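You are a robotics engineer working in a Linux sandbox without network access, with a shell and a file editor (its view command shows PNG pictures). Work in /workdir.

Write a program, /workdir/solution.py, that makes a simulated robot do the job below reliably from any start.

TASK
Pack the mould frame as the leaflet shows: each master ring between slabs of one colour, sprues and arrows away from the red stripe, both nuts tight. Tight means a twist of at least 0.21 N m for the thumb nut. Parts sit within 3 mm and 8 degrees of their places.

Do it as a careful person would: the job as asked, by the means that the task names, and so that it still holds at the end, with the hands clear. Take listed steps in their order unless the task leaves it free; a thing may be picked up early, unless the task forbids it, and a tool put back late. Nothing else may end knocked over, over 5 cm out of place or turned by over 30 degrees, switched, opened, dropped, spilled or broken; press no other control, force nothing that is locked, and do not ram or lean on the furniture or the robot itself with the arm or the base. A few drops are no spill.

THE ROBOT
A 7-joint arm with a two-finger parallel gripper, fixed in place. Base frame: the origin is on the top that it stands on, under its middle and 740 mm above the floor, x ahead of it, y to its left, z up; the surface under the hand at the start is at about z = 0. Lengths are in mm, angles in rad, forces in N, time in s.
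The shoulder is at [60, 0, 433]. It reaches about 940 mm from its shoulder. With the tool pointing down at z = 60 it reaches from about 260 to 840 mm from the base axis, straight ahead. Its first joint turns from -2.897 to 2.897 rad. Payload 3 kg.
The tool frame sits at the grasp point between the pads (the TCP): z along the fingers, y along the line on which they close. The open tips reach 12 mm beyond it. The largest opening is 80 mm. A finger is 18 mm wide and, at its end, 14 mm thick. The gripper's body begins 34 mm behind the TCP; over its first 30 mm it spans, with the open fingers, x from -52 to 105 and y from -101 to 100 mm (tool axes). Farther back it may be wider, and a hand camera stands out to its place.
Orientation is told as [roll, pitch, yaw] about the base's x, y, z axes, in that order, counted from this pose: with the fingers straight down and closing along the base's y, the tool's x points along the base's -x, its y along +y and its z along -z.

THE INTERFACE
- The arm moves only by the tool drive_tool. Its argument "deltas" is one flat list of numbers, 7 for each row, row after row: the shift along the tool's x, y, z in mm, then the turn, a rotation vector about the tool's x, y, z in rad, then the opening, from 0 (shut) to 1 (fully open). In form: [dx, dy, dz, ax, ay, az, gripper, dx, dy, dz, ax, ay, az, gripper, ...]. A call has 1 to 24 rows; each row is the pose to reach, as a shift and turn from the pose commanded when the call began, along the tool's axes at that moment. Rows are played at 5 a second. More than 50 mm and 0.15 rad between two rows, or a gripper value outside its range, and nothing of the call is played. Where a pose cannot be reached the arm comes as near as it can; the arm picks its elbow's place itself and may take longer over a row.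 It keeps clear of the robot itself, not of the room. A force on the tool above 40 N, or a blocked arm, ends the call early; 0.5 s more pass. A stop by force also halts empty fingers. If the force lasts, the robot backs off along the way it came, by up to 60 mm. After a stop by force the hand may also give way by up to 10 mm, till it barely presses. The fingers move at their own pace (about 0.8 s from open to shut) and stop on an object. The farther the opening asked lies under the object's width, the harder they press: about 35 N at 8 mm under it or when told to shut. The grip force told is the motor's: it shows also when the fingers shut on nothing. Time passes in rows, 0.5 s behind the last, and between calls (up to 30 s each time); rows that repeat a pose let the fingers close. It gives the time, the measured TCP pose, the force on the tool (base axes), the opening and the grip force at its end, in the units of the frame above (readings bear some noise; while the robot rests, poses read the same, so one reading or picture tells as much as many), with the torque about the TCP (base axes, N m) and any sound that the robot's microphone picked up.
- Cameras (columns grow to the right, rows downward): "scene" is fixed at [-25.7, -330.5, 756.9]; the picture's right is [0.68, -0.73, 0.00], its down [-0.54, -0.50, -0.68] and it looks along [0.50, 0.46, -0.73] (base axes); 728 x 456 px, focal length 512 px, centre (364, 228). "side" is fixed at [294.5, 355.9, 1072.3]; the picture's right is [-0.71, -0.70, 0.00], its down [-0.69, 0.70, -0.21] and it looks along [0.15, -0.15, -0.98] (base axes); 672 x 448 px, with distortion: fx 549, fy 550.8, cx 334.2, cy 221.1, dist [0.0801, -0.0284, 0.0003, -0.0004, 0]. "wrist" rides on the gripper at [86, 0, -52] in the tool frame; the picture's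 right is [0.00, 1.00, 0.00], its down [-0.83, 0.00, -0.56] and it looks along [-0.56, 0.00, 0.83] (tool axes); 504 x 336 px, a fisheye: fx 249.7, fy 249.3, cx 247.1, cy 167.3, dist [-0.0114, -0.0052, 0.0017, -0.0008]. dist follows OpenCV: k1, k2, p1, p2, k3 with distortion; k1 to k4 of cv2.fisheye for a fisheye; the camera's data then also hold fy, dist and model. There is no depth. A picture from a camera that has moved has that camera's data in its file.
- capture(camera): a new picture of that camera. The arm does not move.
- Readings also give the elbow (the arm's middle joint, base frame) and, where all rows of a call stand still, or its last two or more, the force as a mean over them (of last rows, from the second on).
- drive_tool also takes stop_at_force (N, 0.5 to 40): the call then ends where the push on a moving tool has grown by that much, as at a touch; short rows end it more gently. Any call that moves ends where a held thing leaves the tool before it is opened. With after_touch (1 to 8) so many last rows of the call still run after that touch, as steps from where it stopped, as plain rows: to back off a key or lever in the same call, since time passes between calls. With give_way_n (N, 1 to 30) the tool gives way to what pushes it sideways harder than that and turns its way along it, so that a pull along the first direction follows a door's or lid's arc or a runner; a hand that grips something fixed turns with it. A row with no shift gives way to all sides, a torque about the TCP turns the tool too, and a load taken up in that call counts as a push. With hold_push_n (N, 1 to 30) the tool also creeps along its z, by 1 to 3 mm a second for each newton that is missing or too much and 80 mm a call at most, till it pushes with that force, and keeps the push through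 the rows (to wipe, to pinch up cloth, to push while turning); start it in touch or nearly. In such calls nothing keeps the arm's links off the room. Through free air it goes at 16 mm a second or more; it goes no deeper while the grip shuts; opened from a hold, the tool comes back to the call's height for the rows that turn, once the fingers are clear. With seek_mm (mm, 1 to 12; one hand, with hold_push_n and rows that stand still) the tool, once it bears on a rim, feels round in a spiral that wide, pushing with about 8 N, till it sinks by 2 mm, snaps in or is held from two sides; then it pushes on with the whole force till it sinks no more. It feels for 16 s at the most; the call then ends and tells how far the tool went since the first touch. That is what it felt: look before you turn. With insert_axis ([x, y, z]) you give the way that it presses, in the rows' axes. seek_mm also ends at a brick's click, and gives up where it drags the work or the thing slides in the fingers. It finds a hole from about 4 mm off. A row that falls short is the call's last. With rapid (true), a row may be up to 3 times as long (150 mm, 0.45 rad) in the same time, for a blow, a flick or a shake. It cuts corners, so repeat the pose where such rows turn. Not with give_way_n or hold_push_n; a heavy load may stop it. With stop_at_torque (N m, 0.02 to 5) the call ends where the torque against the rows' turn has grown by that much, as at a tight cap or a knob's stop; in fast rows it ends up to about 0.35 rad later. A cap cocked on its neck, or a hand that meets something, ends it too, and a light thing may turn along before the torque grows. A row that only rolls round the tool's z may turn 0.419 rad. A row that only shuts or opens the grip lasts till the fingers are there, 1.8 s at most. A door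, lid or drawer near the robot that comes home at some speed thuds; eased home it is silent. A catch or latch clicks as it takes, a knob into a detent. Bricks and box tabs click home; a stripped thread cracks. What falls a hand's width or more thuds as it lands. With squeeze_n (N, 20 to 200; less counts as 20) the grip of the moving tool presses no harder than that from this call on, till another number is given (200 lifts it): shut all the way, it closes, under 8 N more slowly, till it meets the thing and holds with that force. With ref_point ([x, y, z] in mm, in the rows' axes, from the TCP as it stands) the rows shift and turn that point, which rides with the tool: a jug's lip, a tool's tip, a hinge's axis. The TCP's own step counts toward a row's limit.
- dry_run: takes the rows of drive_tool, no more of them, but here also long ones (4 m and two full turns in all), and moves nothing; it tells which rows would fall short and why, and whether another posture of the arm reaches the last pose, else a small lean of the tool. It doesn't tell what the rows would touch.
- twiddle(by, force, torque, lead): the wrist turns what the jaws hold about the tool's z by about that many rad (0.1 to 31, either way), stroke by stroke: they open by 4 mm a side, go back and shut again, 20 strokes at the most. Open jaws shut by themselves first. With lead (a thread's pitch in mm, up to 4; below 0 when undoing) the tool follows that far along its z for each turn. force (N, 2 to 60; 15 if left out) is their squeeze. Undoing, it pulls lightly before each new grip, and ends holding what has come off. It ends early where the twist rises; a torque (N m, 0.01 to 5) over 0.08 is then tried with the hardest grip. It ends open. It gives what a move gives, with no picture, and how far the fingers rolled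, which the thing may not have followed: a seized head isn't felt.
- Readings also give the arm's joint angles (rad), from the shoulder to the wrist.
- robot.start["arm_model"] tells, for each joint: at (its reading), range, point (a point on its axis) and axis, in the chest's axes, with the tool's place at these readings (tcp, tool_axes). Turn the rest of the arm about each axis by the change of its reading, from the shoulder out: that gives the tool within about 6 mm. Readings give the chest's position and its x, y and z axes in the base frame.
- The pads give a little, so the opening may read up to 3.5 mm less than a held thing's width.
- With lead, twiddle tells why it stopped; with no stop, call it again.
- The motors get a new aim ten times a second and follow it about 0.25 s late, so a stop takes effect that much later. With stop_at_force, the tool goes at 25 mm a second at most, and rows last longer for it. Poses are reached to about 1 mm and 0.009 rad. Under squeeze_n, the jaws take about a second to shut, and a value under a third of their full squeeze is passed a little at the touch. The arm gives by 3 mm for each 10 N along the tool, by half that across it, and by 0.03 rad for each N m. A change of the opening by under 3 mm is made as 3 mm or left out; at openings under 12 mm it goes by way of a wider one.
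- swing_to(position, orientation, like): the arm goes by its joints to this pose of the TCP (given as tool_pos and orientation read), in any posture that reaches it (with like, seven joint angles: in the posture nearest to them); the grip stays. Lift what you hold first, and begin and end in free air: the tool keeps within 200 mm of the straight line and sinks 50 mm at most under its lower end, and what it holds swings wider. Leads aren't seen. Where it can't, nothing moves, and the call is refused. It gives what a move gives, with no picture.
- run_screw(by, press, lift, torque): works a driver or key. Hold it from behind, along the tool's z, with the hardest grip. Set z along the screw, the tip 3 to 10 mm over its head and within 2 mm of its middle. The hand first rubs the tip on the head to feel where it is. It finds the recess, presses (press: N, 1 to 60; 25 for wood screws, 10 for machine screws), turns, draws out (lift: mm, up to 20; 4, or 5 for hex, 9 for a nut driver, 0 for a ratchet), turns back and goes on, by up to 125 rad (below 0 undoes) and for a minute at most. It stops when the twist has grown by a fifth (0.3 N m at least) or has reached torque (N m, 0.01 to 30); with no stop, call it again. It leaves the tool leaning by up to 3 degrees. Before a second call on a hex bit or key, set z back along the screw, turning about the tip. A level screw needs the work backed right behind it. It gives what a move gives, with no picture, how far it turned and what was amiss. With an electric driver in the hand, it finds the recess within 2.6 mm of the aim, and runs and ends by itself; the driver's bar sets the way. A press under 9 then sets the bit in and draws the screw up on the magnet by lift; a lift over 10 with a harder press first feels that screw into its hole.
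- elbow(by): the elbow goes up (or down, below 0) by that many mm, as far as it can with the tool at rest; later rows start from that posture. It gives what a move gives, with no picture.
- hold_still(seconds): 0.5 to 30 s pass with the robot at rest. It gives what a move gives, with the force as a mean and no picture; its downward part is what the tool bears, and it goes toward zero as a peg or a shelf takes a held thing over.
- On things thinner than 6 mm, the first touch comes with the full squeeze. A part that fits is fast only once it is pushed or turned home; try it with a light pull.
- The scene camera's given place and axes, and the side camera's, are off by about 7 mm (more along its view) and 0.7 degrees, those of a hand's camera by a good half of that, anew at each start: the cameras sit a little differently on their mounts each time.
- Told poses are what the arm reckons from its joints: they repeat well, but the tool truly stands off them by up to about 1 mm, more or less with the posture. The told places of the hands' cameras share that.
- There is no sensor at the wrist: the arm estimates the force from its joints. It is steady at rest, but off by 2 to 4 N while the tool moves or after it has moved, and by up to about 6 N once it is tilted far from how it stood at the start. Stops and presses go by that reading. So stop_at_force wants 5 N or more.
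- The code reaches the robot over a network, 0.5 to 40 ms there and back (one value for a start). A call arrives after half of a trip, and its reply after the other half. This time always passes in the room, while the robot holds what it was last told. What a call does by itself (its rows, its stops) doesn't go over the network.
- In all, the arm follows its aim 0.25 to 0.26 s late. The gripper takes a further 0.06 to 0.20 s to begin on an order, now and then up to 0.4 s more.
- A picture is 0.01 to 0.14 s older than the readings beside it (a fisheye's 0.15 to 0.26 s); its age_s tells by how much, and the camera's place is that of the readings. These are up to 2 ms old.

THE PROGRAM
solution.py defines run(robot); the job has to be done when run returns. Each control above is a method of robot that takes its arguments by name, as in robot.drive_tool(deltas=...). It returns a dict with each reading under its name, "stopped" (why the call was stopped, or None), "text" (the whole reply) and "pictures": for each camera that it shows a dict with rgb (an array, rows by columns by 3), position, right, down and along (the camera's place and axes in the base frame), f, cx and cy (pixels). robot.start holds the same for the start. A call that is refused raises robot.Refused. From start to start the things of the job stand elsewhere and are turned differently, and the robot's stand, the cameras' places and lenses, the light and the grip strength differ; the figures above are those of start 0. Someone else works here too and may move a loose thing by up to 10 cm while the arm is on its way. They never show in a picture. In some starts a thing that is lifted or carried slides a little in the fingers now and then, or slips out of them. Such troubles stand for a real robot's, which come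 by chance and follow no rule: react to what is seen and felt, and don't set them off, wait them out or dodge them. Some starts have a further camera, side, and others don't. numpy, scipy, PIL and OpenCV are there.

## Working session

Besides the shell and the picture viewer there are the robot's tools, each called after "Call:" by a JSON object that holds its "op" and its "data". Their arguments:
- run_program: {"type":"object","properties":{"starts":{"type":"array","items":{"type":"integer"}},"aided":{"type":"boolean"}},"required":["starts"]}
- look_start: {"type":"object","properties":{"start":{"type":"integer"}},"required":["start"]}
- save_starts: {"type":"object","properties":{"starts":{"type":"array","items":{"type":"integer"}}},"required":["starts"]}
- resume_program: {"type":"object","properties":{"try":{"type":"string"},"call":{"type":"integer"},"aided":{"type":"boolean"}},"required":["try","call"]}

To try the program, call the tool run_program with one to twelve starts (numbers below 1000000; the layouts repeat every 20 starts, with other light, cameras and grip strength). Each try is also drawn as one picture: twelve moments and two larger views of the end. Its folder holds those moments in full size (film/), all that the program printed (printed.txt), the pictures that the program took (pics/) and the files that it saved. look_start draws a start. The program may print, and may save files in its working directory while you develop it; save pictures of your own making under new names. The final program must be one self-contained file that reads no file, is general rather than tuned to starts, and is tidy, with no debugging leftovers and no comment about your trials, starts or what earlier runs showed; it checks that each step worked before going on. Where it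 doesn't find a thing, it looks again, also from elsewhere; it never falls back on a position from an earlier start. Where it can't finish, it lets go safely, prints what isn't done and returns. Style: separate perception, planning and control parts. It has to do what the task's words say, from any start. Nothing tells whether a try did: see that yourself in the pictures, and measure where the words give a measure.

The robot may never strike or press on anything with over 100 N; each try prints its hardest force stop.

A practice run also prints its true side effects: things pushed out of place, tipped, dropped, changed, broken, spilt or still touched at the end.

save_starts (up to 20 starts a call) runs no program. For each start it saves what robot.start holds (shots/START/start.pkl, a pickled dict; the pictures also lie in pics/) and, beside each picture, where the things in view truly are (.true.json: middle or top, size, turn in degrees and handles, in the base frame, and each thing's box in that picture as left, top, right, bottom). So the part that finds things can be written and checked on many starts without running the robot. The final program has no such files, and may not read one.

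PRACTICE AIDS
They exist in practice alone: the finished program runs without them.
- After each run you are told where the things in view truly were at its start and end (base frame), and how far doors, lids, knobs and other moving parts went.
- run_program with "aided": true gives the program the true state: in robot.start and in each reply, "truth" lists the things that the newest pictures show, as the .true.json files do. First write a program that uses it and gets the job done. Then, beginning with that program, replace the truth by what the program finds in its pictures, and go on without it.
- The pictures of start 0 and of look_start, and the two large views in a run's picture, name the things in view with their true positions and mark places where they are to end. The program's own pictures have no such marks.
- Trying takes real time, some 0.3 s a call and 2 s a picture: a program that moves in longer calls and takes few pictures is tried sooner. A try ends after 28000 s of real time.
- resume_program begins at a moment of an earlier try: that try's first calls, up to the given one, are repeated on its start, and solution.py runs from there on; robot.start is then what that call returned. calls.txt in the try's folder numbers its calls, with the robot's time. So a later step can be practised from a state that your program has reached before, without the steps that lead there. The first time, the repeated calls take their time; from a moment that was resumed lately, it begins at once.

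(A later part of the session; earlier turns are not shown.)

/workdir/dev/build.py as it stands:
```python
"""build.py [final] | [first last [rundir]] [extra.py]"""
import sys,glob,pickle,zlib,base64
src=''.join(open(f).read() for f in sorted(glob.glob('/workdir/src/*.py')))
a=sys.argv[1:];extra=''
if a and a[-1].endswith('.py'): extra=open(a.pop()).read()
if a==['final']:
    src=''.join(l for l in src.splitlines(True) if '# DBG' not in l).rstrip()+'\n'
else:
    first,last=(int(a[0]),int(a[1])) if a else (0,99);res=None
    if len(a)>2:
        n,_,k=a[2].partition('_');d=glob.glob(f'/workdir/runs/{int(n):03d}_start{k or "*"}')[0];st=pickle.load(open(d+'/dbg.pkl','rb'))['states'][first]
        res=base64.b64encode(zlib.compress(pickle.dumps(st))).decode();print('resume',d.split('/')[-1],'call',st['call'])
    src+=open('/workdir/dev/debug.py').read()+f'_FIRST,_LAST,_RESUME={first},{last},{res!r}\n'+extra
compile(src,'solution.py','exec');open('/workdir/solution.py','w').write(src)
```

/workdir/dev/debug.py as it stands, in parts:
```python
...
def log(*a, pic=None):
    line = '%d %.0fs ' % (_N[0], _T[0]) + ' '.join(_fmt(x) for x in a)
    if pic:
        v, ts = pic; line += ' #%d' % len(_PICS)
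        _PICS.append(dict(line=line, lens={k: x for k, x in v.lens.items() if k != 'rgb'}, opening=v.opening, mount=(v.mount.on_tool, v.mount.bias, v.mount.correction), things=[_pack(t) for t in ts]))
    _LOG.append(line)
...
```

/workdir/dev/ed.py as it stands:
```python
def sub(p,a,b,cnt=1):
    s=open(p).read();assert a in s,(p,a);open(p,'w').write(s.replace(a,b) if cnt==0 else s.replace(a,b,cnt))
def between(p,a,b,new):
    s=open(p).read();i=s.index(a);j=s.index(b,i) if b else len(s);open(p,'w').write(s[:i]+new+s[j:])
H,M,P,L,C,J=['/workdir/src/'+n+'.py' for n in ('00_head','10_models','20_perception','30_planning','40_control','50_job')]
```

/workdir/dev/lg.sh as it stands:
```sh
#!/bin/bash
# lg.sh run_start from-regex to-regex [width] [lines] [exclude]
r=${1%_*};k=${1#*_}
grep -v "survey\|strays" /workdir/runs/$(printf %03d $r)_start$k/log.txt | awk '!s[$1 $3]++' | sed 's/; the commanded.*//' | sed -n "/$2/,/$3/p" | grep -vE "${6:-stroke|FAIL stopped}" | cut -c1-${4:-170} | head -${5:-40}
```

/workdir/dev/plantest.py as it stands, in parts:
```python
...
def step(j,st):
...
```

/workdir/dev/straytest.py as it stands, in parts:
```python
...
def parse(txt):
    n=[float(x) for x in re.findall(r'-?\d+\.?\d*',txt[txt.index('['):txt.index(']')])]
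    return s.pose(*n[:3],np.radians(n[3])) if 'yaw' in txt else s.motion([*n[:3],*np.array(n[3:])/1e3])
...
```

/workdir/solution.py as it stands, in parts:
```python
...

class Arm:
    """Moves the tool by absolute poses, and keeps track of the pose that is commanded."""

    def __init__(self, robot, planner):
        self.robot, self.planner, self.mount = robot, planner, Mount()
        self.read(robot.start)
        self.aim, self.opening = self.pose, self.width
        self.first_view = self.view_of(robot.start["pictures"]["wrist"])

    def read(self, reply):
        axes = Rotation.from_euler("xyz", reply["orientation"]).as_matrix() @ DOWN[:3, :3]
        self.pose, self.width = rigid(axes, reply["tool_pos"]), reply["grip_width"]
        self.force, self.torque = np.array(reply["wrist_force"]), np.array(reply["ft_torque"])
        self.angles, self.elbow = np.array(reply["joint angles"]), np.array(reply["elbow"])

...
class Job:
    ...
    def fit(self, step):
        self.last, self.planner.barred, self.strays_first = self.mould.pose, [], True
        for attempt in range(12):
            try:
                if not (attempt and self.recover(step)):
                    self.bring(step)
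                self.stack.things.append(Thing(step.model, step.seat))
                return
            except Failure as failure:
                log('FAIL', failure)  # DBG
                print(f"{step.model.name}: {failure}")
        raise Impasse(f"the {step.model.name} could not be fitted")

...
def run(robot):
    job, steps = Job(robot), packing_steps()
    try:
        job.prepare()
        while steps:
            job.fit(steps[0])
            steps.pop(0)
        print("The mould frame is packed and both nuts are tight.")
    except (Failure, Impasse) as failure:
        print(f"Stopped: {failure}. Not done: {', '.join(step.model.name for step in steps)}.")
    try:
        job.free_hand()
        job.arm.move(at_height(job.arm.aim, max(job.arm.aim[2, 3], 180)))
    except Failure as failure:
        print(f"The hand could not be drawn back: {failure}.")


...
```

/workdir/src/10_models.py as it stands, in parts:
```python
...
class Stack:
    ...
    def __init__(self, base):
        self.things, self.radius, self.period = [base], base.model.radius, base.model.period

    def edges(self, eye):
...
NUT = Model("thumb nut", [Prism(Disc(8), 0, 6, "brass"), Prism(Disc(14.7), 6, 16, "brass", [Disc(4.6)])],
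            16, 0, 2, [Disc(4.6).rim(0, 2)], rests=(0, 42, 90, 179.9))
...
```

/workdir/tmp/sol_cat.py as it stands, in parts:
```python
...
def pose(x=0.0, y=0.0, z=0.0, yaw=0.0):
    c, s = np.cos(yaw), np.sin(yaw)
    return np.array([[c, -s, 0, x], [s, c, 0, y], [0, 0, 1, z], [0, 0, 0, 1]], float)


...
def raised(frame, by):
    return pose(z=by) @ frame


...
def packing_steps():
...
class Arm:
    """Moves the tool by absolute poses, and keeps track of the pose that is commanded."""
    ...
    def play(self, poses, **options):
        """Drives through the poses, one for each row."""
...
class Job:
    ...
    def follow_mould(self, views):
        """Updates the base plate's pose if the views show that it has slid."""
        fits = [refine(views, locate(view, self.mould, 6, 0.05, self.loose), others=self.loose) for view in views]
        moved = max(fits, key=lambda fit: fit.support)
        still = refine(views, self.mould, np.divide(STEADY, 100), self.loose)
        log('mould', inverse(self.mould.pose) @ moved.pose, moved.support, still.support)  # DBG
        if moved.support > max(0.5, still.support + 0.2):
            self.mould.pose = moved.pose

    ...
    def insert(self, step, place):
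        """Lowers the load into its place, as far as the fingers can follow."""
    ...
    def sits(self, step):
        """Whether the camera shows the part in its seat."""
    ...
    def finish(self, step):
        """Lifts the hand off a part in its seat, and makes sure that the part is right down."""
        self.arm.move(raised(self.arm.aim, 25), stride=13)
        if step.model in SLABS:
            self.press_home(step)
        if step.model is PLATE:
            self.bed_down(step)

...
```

```bash
cd /workdir; head -9 runs/049_start388/replies.txt | sed 's/ F \[.*\] g / /; s/{.*}//' | cut -c1-170; sed -n '/step 0/,$p' runs/049_start388/log.txt | cut -c1-700; sed -n '/^def colour_match/,/^def calibrate/p' src/20_perception.py
```

```text
1 drive_tool  rows 2 t 1.0 p [-86.8, 325.2, 400.6] o [0.005, -0.002, 0.003] 79.9 0.1 q [0.922, -1.004, 0.96, 2.641, 0.791, 1.325, 1.335] | 
2 swing_to  rows 0 t 2.3 p [-252.9, 364.9, 400.3] o [-0.004, -0.004, 0.276] 79.9 0.1 q [0.859, -0.682, 1.279, 2.29, 0.705, 1.19, 1.475] | 
3 swing_to  rows 0 t 4.5 p [-369.3, 215.0, 400.2] o [-0.002, 0.002, 0.681] 79.9 0.0 q [1.262, -0.681, 1.274, 2.295, 0.709, 1.185, 1.464] | 
4 swing_to  rows 0 t 5.8 p [-418.7, 29.6, 400.1] o [0.003, -0.005, 1.082] 79.9 0.1 q [1.67, -0.682, 1.272, 2.299, 0.705, 1.182, 1.47] | 
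5 swing_to  rows 0 t 9.7 p [-90.2, 8.9, 750.5] o [0.0, -0.002, 3.079] 79.9 0.1 q [2.728, -0.986, 0.091, 1.965, 0.093, 2.157, -0.25] | 
6 swing_to  rows 0 t 11.3 p [-26.2, 123.0, 750.1] o [0.007, 0.0, 2.18] 79.9 0.0 q [2.169, -0.974, 0.0, 1.969, 0.009, 2.147, -0.005] | 
7 swing_to  rows 0 t 13.6 p [102.5, 143.7, 749.7] o [0.0, -0.004, 1.279] 79.9 0.0 q [1.236, -0.977, 0.012, 1.972, 0.012, 2.143, -0.03] | 
8 swing_to  rows 0 t 15.9 p [303.3, 379.0, 399.6] o [0.0, 0.005, 1.002] 79.9 0.1 q [1.004, -0.251, -0.003, 2.433, -0.002, 0.965, 0.0] | 
9 swing_to  rows 0 t 24.4 p [237.3, 449.6, 289.8] o [0.001, 0.004, -0.007] 79.9 0.1 q [1.012, 0.03, 0.182, 2.442, -0.003, 0.67, 1.204] | 
40 93s == step 0 guide pin real 87
43 100s confirm guide pin [0.49 0.35 0.00|0 0 0] 0.65 0.83 #6
43 100s grasp 3.04 [0.0 0.0 30.0|yaw -15.0 tilt 180.0]
46 105s confirm guide pin [1.22 0.25 0.00|0 0 0] 0.64 0.69 #7
49 108s shut 7.00 [0.02 0.17 0.20|-3 -3 0] 0.32 #8
51 113s !! drive_tool stopped in row 17: the held thing left the tool; the commanded pose is now the measured one
51 113s FAIL stopped in row 17: the held thing left the tool; the commanded pose is now the measured one
52 113s recover 0.00 [215.3 558.4 85.6|yaw 40.0 tilt 179.8] #9
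63 127s ^^^^^^^^^^^^^^^^^^^^^^^^^^^^^^^^^^^^^^^^^^^^^^^^^^^^^^^^^^^^^^^^^^^^^^^^^^
  File "solution.py", line 1710, in search
    self.follow_mould(views)
    ~~~~~~~~~~~~~~~~~^^^^^^^
  File "solution.py", line 1695, in follow_mould
    fits = [refine(views, locate(view, self.mould, 6, 0.05, self.loose), others=self.loose) for view in views]
                          ~~~~~~^^^^^^^^^^^^^^^^^^^^^^^^^^^^^^^^^^^^^^^
  File "solution.py", line 659, in locate
    return refine([view], best_of(view, thing, places, others), spread, others)
                          ~~~~~~~^^^^^^^^^^^^^^^^^^^^^^^^^^^^^
  File "solution.py", line 645, in best_of
    fill = {colour: in_sight(view, thing.pose, spots, others) for colour, spots in thing.model.fill.items()}
                                                                                   ^^^^^^^^^^^^^^^^
AttributeError: 'Stack' object has no attribute 'fill'

63 127s real 110.77 cpu 47.01
def colour_match(view, thing):
    """How well the thing has its colours and differs from what is round it (0 to 1)."""
    model = thing.model
    cell = max(1.0, model.radius / 30)
    plan = grid(model.radius + 10, cell, model.level).reshape(-1, 3)
    gap = model.plan_distance(plan)
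    areas = {colour: [plan[shape.distance(plan) < -1]] for shape, colour in model.paint}
    for body in model.bodies:
        areas.setdefault(body.colour, []).append(body.spots(cell))

    def share(colour, points, least):
        points = carry(thing.pose, points)
        seen = view.shows(points)
        return sample(view.colours[colour], view.project(points[seen])[None]).mean() if seen.mean() > least else 0.0

    around = plan[(gap > 4) & (gap < 10)]
    return np.mean([share(colour, np.vstack(spots), 0.4) - share(colour, around, 0) for colour, spots in areas.items()])


def is_there(view, thing):
    colour, least = colour_match(view, thing), 0.62 if thing.model in SLABS else 0.4
    return colour > 0.25 and thing.support > least and thing.support + colour / 2 > 0.88


def sureness(view, thing):
    """How well a view bears out a thing where it is expected. With small parts the colour counts more."""
    return thing.support + colour_match(view, thing) * (0.3 if thing.model.span < 60 else 0.1)


def alike(things, model):
    return [thing for thing in things if thing.model.bodies is model.bodies]


def look_alikes(model):
    """The models, with their turns, that colours alone don't tell from this one."""
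    if model in SLABS:
        return [(slab, yaw) for slab in SLABS if slab.bodies is model.bodies for yaw in (0, np.pi)]
    return [(model, 0)]


def detect(view, model, middle, radius, count=1, known=()):
    """The parts that look like this kind round `middle`, but for known ones; the surest first."""
    found = []
    for guess in guesses(view, model, middle, radius, count + 2, known):
        fits = [locate(view, Thing(m, guess @ pose(yaw=yaw)), 6, 5 / m.radius) for m, yaw in look_alikes(model)]
        best = max(fits, key=lambda thing: thing.support)
        if is_there(view, best) and all(apart(best.pose, t.pose) > 10 for t in found):
            found.append(best)
    return sorted(found, key=lambda thing: -thing.support)


def find_leaflet(view, base):
    """Points on the leaflet that stands behind the base plate: its rim is paler than the bench beside it."""
    rim = LEAFLET.rim(0, 14)
    rim = rim[rim[:, 1] < 100]
    out = np.cross(rim[:, 3:], (0, 0, 1))
    options = itertools.product(range(-120, 121, 4), range(120, 300, 3), (-0.04, -0.02, 0, 0.02, 0.04))
    places = np.array([base @ pose(x, y, 0, yaw) for x, y, yaw in options])

    def paleness(points):
        return np.log(sample(view.image[..., 2], view.project(carry_each(places, points))) + 4)

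    inside = np.maximum(*(paleness(carry(LEAFLET_LEAN, rim[:, :3] - gap * out)) for gap in (3, 6)))
    outside = np.maximum(*(paleness(carry(LEAFLET_LEAN, rim[:, :3]) + gap * out) for gap in (4, 12)))
    contrast = np.clip(inside - outside, -0.2, 0.2).mean(axis=1)
    if contrast.max() < 0.13:
        return np.zeros((0, 3))
    place = places[contrast > 0.93 * contrast.max()].mean(axis=0)
    log('leaflet', inverse(base) @ place, contrast.max())  # DBG
    card = Prism(LEAFLET, 0, 1, "paper")
    return carry(place @ LEAFLET_LEAN, np.vstack([card.rims(5)[:, :3], card.spots(8)]))


def find_in_hand(view, part, others):
    """Finds a held part that may have slid down between the fingers."""
    firm, sliding = (0.5, 0.5, 0.3, 0.003, 0.006, 0.02), (0.3, 0.5, 2, 0.003, 0.006, 0.02)
    unmoved = refine([view], part, firm, others, pivot=view.tool)
    slid = [refine([view], Thing(part.model, raised(part.pose, -depth)), sliding, others, pivot=view.tool)
            for depth in np.arange(1, min(part.model.high[2], 20), 2.0)]
    best = max(slid, key=lambda thing: thing.support)
    log('inhand', inverse(part.pose) @ unmoved.pose, unmoved.support, inverse(part.pose) @ best.pose, best.support, 'SLID' * int(best.support > unmoved.support + 0.1))  # DBG
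    return best if best.support > max(unmoved.support + 0.1, 0.4) else unmoved


class Traces:
    """What several views show of a kind of part, leaving out what known things and the leaflet account for."""

    def __init__(self, views, model, known, leaflet, chance):
        self.model, self.chance, self.rims = model, chance, chance.permutation(model.rims)[:110]
        self.views, self.colours = [], [self.open_colours(view, known) for view in views]
        for view, colours in zip(views, self.colours):
            view = view.without(view.project(leaflet), 6)
            for share in colours.values():
                share *= view.heeded
            self.views.append(view.without(np.vstack([visible_edges(view, thing, known)[1] for thing in known]), 3))
        self.slopes = [view.slopes * view.heeded[..., None] for view in self.views]

    def open_colours(self, view, known):
        """The part's colours in a view. On known things of these colours they count less, or not at all."""
        colours = {colour: view.colours[colour].copy() for colour in self.model.fill}
        for thing in known:
            hull = cv2.convexHull(np.int32(view.project(thing.points).round()))
            covered = cv2.fillConvexPoly(np.zeros_like(view.heeded), hull, 1) > 0
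            for colour in colours.keys() & thing.model.fill.keys():
                colours[colour][covered] = colours[colour][covered].clip(0, 0.7 * (colour != "brass"))
        return colours

    def proposals(self, last, radius, count):
        """Random poses: some with the part on spots that have its colour in all views, some round its last pose."""
        model, chance, colour = self.model, self.chance, self.model.bodies[-1].colour
        space = np.vstack([grid(radius, 3, z) for z in range(2, 60, 3)]) + [*last[:2, 3], 0]
        shares = [sample(colours[colour], view.project(space)) for view, colours in zip(self.views, self.colours)]
        weights = np.mean(shares, axis=0, dtype=float).ravel() ** 7 + 1e-9
        spots = chance.choice(space.reshape(-1, 3), count, p=weights / weights.sum())
        wobble = 0.2 + 10 / model.span
        askew = Rotation.from_rotvec(chance.normal(size=(count, 3)) * chance.random((count, 1)) * wobble)
        resting = np.c_[chance.choice(model.rests, count), chance.uniform(0, 2 * np.pi, count)]
        turns = askew * Rotation.from_euler("yz", resting)
        spread = poses_of(turns, spots - turns.apply(chance.choice(model.fill[colour], count)))
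        shifts = chance.normal(0, 70, (count, 2)) * chance.random((count, 1))
        near = np.c_[last[:2, 3] + shifts, STUD_TOP * chance.random(count) ** 1.5]
        return np.vstack([spread, poses_of(askew * Rotation.from_matrix(last[:3, :3]), near)])

    def coloured(self, places):
        """For each pose, the share of the part that lies on its colours in the views."""
        return np.mean([colour_merit(view, colours, inverse(view.camera) @ places, self.model.fill)
                        for view, colours in zip(self.views, self.colours)], axis=0)

    def merit(self, places, blur=0.3):
        """For each pose, how well the views bear it out (up to 1)."""
        sunk = np.minimum(carry_each(places, self.rims[:, :3])[..., 2].min(axis=1) + 1, 0) / (90 + 90 * blur)
        weight, edges = len(self.rims) / (len(self.rims) + 50), []
        for view, slopes in zip(self.views, self.slopes):
            local = inverse(view.camera) @ places
            pixels = view.pixels(carry_each(local, self.rims[:, :3]))
            along = unit(view.pixels(carry_each(local, self.rims[:, :3] + self.rims[:, 3:])) - pixels)
            edges.append(edge_merit(cv2.GaussianBlur(slopes, (0, 0), blur), pixels, along[..., ::-1] * [1, -1]))
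        return sunk + weight * np.mean(edges, axis=0) + (1 - weight) * self.coloured(places)

    def rank(self, fit):
        """Whether a fitted part can be believed, and how good it is."""
        merit, colour = self.merit(fit.pose[None])[0], self.coloured(fit.pose[None])[0]
        return fit.support > 0.5 and fit.support / 2 + merit + colour > 1.13, fit.support + 3 * merit

    def climb(self, places):
        """Improves the best poses by ever smaller random steps in ever sharper views. Gives a few that differ."""
        middle, sizes = (self.model.low + self.model.high) / 2, np.geomspace(3 + self.model.span / 18, 0.8, 24)
        merits = self.merit(places, sizes[0] / 3)
        for size, count in zip(sizes, np.geomspace(300, 8, len(sizes)).astype(int)):
            places = self.distinct(places[np.argsort(-merits)], count, max(3, size))
            steps = self.chance.normal(size=(3000 // len(places), len(places), 6))
            steps *= size * self.chance.random(steps.shape) ** 2
            steps[0] = 0
            turns = Rotation.from_rotvec(steps.reshape(-1, 6)[:, 3:] * 3 / self.model.span)
            changes = poses_of(turns, steps.reshape(-1, 6)[:, :3] + middle - turns.apply(middle))
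            trials = places @ changes.reshape(len(steps), -1, 4, 4)
            merits = self.merit(trials.reshape(-1, 4, 4), size / 3).reshape(len(steps), -1)
            places, merits = trials[merits.argmax(axis=0), np.arange(len(places))], merits.max(axis=0)
        return places

    def distinct(self, places, count, by):
        """The first so many of the poses that differ from those before them."""
        marks = carry_each(places, np.array([[0, 0, 0], [0, 0, 20], [0, 20 * (self.model.period > 0), 0]]))
        kept, free = [], np.ones(len(places), bool)
        while free.any() and len(kept) < count:
            kept.append(free.argmax())
            free &= np.abs(marks - marks[kept[-1]]).max(axis=(1, 2)) > by
        return places[kept]


def floors_under(point, known):
    """The heights of the bench and of the level faces of known things at this place."""
    return [0.0] + [thing.pose[2, 3] + body.top for thing in known if thing.is_level for body in thing.model.bodies
                    if isinstance(body, Prism) and body.outline.distance(carry(inverse(thing.pose), point)) < 0]


def settle(views, thing, known):
    """Fits a thing to the views in any pose, but takes one in which it can rest where that fits about as well."""
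    best = refine(views, thing, ANYHOW, known)
    resting = best.tipped(best.model.nearest_rest(tilt_of(best.pose)))
    options = [(raised(resting.grounded().pose, floor), 0, 0.75) for floor in floors_under(best.middle, known)]
    for place, rise, share in options + [(resting.pose, 3, 0.9)]:
        guess = Thing(thing.model, place)
        if np.abs(guess.points - best.points).max() < 3.5:
            fit = refine(views, guess, (3, 3, rise, 0, 0, 0.2), known)
            if fit.support > share * best.support:
                return fit
    return best


def find_stray(views, model, last, hunches, known, leaflet, chance):
    """Finds a part round its last pose or at a hunch, however it lies: also tipped over, on or against other things."""
    traces = Traces(views, model, known, leaflet, chance)
    places = traces.climb(traces.proposals(last, 170, 8000))
    options = [Thing(m, place @ pose(yaw=yaw)) for place in (*places, *hunches) for m, yaw in look_alikes(model)]
    options += [option.turned_over() for option in options]
    fits = [refine(traces.views, option, ANYHOW, known) for option in options
            if tilt_of(option.pose) < max(1.6, model.rests[-1] + 0.03)]
    log('strays', [(_fmt(t.pose), _fmt(t.support), _fmt(m)) for t, m in zip(fits, traces.merit(np.array([t.pose for t in fits])))][::-1][:8])  # DBG
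    best = max(fits, key=traces.rank)
    part = settle(views, Thing(model, best.pose) if model in BEDS and tilt_of(best.pose) > 1 else best, known)
    part.pose = raised(part.pose, max(0, -part.points[:, 2].min()))
    if not model.period:
        part.pose = pose(*part.pose[:3, 3], np.arctan2(part.pose[1, 2], part.pose[0, 2])) @ turn(y=tilt_of(part.pose))
    for view in views: log('stray', part.model.name, part.pose, part.support, best.support, traces.merit(best.pose[None])[0], np.mean([colour_merit(v, c, (inverse(v.camera) @ best.pose)[None], model.fill) for v, c in zip(views, traces.colours)]), pic=(view, [part, Thing(PIN, last)]))  # DBG
    return [part] if traces.rank(best)[0] else []


def calibrate(mount, views, things):
```

```bash
cd /workdir && python3 - <<'E'
import sys;sys.path.insert(0,'/workdir/dev')
from ed import *
sub(M,'''        self.things, self.radius, self.period = [base], base.model.radius, base.model.period
''','''        self.things = [base]
        self.radius, self.period, self.fill = base.model.radius, base.model.period, base.model.fill
''')
E
cat > tmp/x_plate.py <<'E'
_sink=Arm.sink
def _sink2(arm,goal):
    if arm.width>55:
        for h in np.arange(0,arm.aim[2,3]-goal[2,3]-.5,2.0)[::-1]:
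            arm.play([raised(goal,h)]*2)
        return 0
    return _sink(arm,goal)
Arm.sink=_sink2
_sits=Job.sits
def _sits2(job,step):
    if step.model is NUT and not hasattr(job,'once'):
        job.once=1;log('true',job.mould.pose);job.mould.pose=job.mould.pose@pose(2,-2.5,0,0.02)
    return _sits(job,step)
Job.sits=_sits2
def _extra(job): log('now',job.mould.pose)
E
python3 dev/build.py 13 14 42_115 tmp/x_plate.py
```

```text
resume 042_start115 call 616
```

Call:
{"op": "resume_program", "data": {"try": "042_start115", "call": 616, "aided": true}}

```text
start 115: the program ran to its end; ended at 1148 s after 215 calls; force stops 0; side effects: none; picture: runs/050_start115/film.png
truly, at the start (base frame, mm): guide pin middle [769.0, 262.0, 23.0], turned 32.0 degrees; guide pin middle [718.0, 230.0, 23.0], turned 32.0 degrees; window frame middle [234.0, 37.0, 6.0], turned -135.0 degrees; window frame middle [343.0, -94.0, 6.0], turned -135.0 degrees; pink rubber bed middle [465.0, 365.0, 6.0], turned -115.0 degrees; pink rubber cover middle [688.0, 328.0, 6.0], turned -138.0 degrees; master ring middle [371.0, 265.0, 5.0], turned 130.0 degrees; orange rubber bed middle [619.0, 407.0, 6.0], turned -134.0 degrees; orange rubber cover middle [782.0, 401.0, 6.0], turned -128.0 degrees; master ring middle [503.0, 289.0, 5.0], turned 145.0 degrees; blue rubber bed middle [687.0, 455.0, 6.0], turned -105.0 degrees; blue rubber cover middle [614.0, 269.0, 6.0], turned -128.0 degrees; master ring middle [389.0, 203.0, 5.0], turned 137.0 degrees; press plate middle [593.0, 74.0, 14.0], turned -131.0 degrees; thumb nut middle [516.0, -53.0, 8.0], turned 45.0 degrees; thumb nut middle [430.0, -141.0, 8.0], turned 73.0 degrees
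truly, at the end (base frame, mm): guide pin middle [545.0, 241.0, 24.0], turned 40.0 degrees; window frame middle [498.0, 153.0, 32.0], turned -135.0 degrees; window frame middle [498.0, 153.0, 20.0], turned -135.0 degrees; pink rubber cover middle [539.0, 195.0, 32.0], turned -135.0 degrees; orange rubber cover middle [498.0, 153.0, 32.0], turned -135.0 degrees; blue rubber cover middle [457.0, 113.0, 32.0], turned -135.0 degrees; press plate middle [498.0, 153.0, 52.0], turned -135.0 degrees; thumb nut middle [516.0, -53.0, 8.0], turned 45.0 degrees; thumb nut middle [566.0, 221.0, 52.0], turned -68.0 degrees; frame base plate middle [498.0, 153.0, 29.0], turned -135.0 degrees; pin block middle [743.0, 246.0, 7.0], turned -148.0 degrees; mould frame leaflet middle [705.0, -55.0, 133.0], turned -135.0 degrees
thumb nut: the thumb nut does not sit in its place
```

```bash
cd /workdir && dev/lg.sh 50_115 "step 13" "DONE" 220 60 "confirm|inhand|shut|grasp|stroke"
```

```text
616 0s == step 13 press plate real 0
628 884s align [-0.33 0.04 -0.17|-2 4 -5] mould [0.07 0.09 -0.24|-1 -1 -1] 0.69 #3
646 903s sunk 0 (1.50 2.90 -4.30)
658 922s pressed 0.22 (-3.00 0.30 8.30)
667 932s pressed 0.32 (-1.70 -0.10 9.90)
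672 938s placed [-0.05 -0.38 -0.51|10 2 -3] 0.77 0.71 #4
672 938s == step 14 thumb nut real 62
685 963s align [0.71 0.10 -0.45|4 9 2] mould [0.45 0.04 -0.92|0 3 -1] 0.52 #8
692 971s sunk 0.73 (1.20 0.50 0.10)
693 972s preload 2.63 (1.60 -0.80 4.10)
784 1085s torque True 0.07 (0.09 -0.06 0.06 0.09 0.10 0.08 0.08 0.01 -0.04 0.02 -0.00 0.04 0.17 -0.01 0.11 0.18 0.05 0.12 0.06 0.12 0.29 0.25 0.38 0.27 0.22 0.17 0.10 0.07 0.06 0.27 0.29 0.23)
787 1088s NUT [(-37.0, 51.0)] [(23.0, 44.0)] [(-68.0, 44.0)] 31.00
788 1088s true [498.6 153.0 -0.0|yaw -134.6 tilt 0.0]
792 1092s placed [-0.38 -0.30 0.03|0 -0 0] 0.16 0.70 #9
792 1092s FAIL the thumb nut does not sit in its place
793 1092s recover 79.40 [573.7 255.0 100.4|yaw 68.9 tilt 179.9] #10
803 1103s mould [-1.96 3.08 0.00|0 0 -20] 0.55 0.19
803 1103s stray thumb nut [565.9 220.8 44.0|yaw -174.3 tilt 0.0] 0.61 0.79 0.49 0.91 #11
827 1143s torque True 0.10 (0.05 0.04 -0.01 0.28 0.19 0.16 0.06 0.14 0.06 0.01 0.26 0.23)
830 1146s NUT [(-37.0, 51.0)] [(23.0, 44.0)] [(-68.0, 44.0)] 31.00
831 1148s now [499.0 152.7 -0.0|yaw -134.6 tilt 0.0]
831 1148s DONE
```

```bash
cd /workdir && python3 - <<'E'
import sys;sys.path.insert(0,'/workdir/dev')
from ed import *
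sub(J,'max(0.5, still.support + 0.2)','max(0.4, still.support + 0.2)')
E
cat > tmp/x_plate2.py <<'E'
def _before(job):
    p=job.stack.things.pop();job.finish(packing_steps()[13]);job.sits(packing_steps()[13]);job.stack.things.append(p)
E
python3 dev/build.py 14 13 42_115 tmp/x_plate2.py
```

```text
resume 042_start115 call 647
```

Call:
{"op": "resume_program", "data": {"try": "042_start115", "call": 647, "aided": true}}

```text
start 115: the program ran to its end; ended at 970 s after 49 calls; force stops 0; side effects: none; picture: runs/051_start115/film.png
truly, at the start (base frame, mm): guide pin middle [769.0, 262.0, 23.0], turned 32.0 degrees; guide pin middle [718.0, 230.0, 23.0], turned 32.0 degrees; window frame middle [234.0, 37.0, 6.0], turned -135.0 degrees; window frame middle [343.0, -94.0, 6.0], turned -135.0 degrees; pink rubber bed middle [465.0, 365.0, 6.0], turned -115.0 degrees; pink rubber cover middle [688.0, 328.0, 6.0], turned -138.0 degrees; master ring middle [371.0, 265.0, 5.0], turned 130.0 degrees; orange rubber bed middle [619.0, 407.0, 6.0], turned -134.0 degrees; orange rubber cover middle [782.0, 401.0, 6.0], turned -128.0 degrees; master ring middle [503.0, 289.0, 5.0], turned 145.0 degrees; blue rubber bed middle [687.0, 455.0, 6.0], turned -105.0 degrees; blue rubber cover middle [614.0, 269.0, 6.0], turned -128.0 degrees; master ring middle [389.0, 203.0, 5.0], turned 137.0 degrees; press plate middle [593.0, 74.0, 14.0], turned -131.0 degrees; thumb nut middle [516.0, -53.0, 8.0], turned 45.0 degrees; thumb nut middle [430.0, -141.0, 8.0], turned 73.0 degrees
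truly, at the end (base frame, mm): guide pin middle [450.0, 64.0, 24.0], turned -71.0 degrees; guide pin middle [545.0, 241.0, 24.0], turned 40.0 degrees; window frame middle [498.0, 153.0, 32.0], turned -135.0 degrees; window frame middle [498.0, 153.0, 20.0], turned -135.0 degrees; pink rubber cover middle [539.0, 194.0, 32.0], turned -135.0 degrees; orange rubber cover middle [498.0, 153.0, 32.0], turned -135.0 degrees; blue rubber cover middle [457.0, 112.0, 32.0], turned -135.0 degrees; press plate middle [498.0, 153.0, 52.0], turned -135.0 degrees; thumb nut middle [516.0, -53.0, 8.0], turned 45.0 degrees; thumb nut middle [430.0, -141.0, 8.0], turned 73.0 degrees; frame base plate middle [498.0, 153.0, 29.0], turned -135.0 degrees; pin block middle [743.0, 246.0, 7.0], turned -148.0 degrees; mould frame leaflet middle [705.0, -55.0, 133.0], turned -135.0 degrees
```

```bash
cd /workdir && cut -c1-200 runs/051_start115/log.txt
```

```text
658 921s pressed 0.92 (-0.60 -1.90 9.60)
667 931s pressed 2.12 (-1.60 -1.90 15.90)
672 941s rubbed 0.52 (1.10 -1.00 6.80) 60.00
682 953s pressed 0.12 (-1.10 0.60 8.20)
691 964s pressed 0.32 (0.00 0.00 9.20)
696 970s placed [-0.41 -0.82 -0.46|12 1 -2] 0.75 0.71 #0
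696 970s DONE
696 970s real 88.22 cpu 1.79
```

```bash
cd /workdir && python3 - <<'E'
import sys;sys.path.insert(0,'/workdir/dev')
from ed import *
sub(C,'''class Arm:
''','''SETBACKS = (Failure, ValueError, cv2.error)   # a picture that can't be worked out counts as a failed step


class Arm:
''')
sub(J,'''            except Failure as failure:
''','''            except SETBACKS as failure:
''',0)
sub(J,'except (Failure, Impasse) as failure:','except (Impasse, *SETBACKS) as failure:')
sub(J,'''    except Failure as failure:
        print(f"The hand''','''    except SETBACKS as failure:
        print(f"The hand''')
E
python3 dev/build.py final && cp solution.py tmp/final_2.py && cp -r src tmp/src_v8
wc -l solution.py; awk 'length>120' solution.py; grep -n "log(\|DBG\|_fmt\|_tb" solution.py | grep -v "np.log"; python3 - <<'E'
import ast,re,collections
src=open('/workdir/solution.py').read();t=ast.parse(src)
w=collections.Counter(re.findall(r'\w+',src))
for n in ast.walk(t):
    if isinstance(n,(ast.FunctionDef,ast.ClassDef)) and w[n.name]<2: print('unused',n.name)
    if isinstance(n,ast.Name) and isinstance(n.ctx,ast.Store) and w[n.id]<2: print('unused var',n.id)
    if isinstance(n,ast.Attribute) and isinstance(n.ctx,ast.Store) and w[n.attr]<2: print('unused attr',n.attr)
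E
```

```text
2048 solution.py
unused run
unused attr force
```

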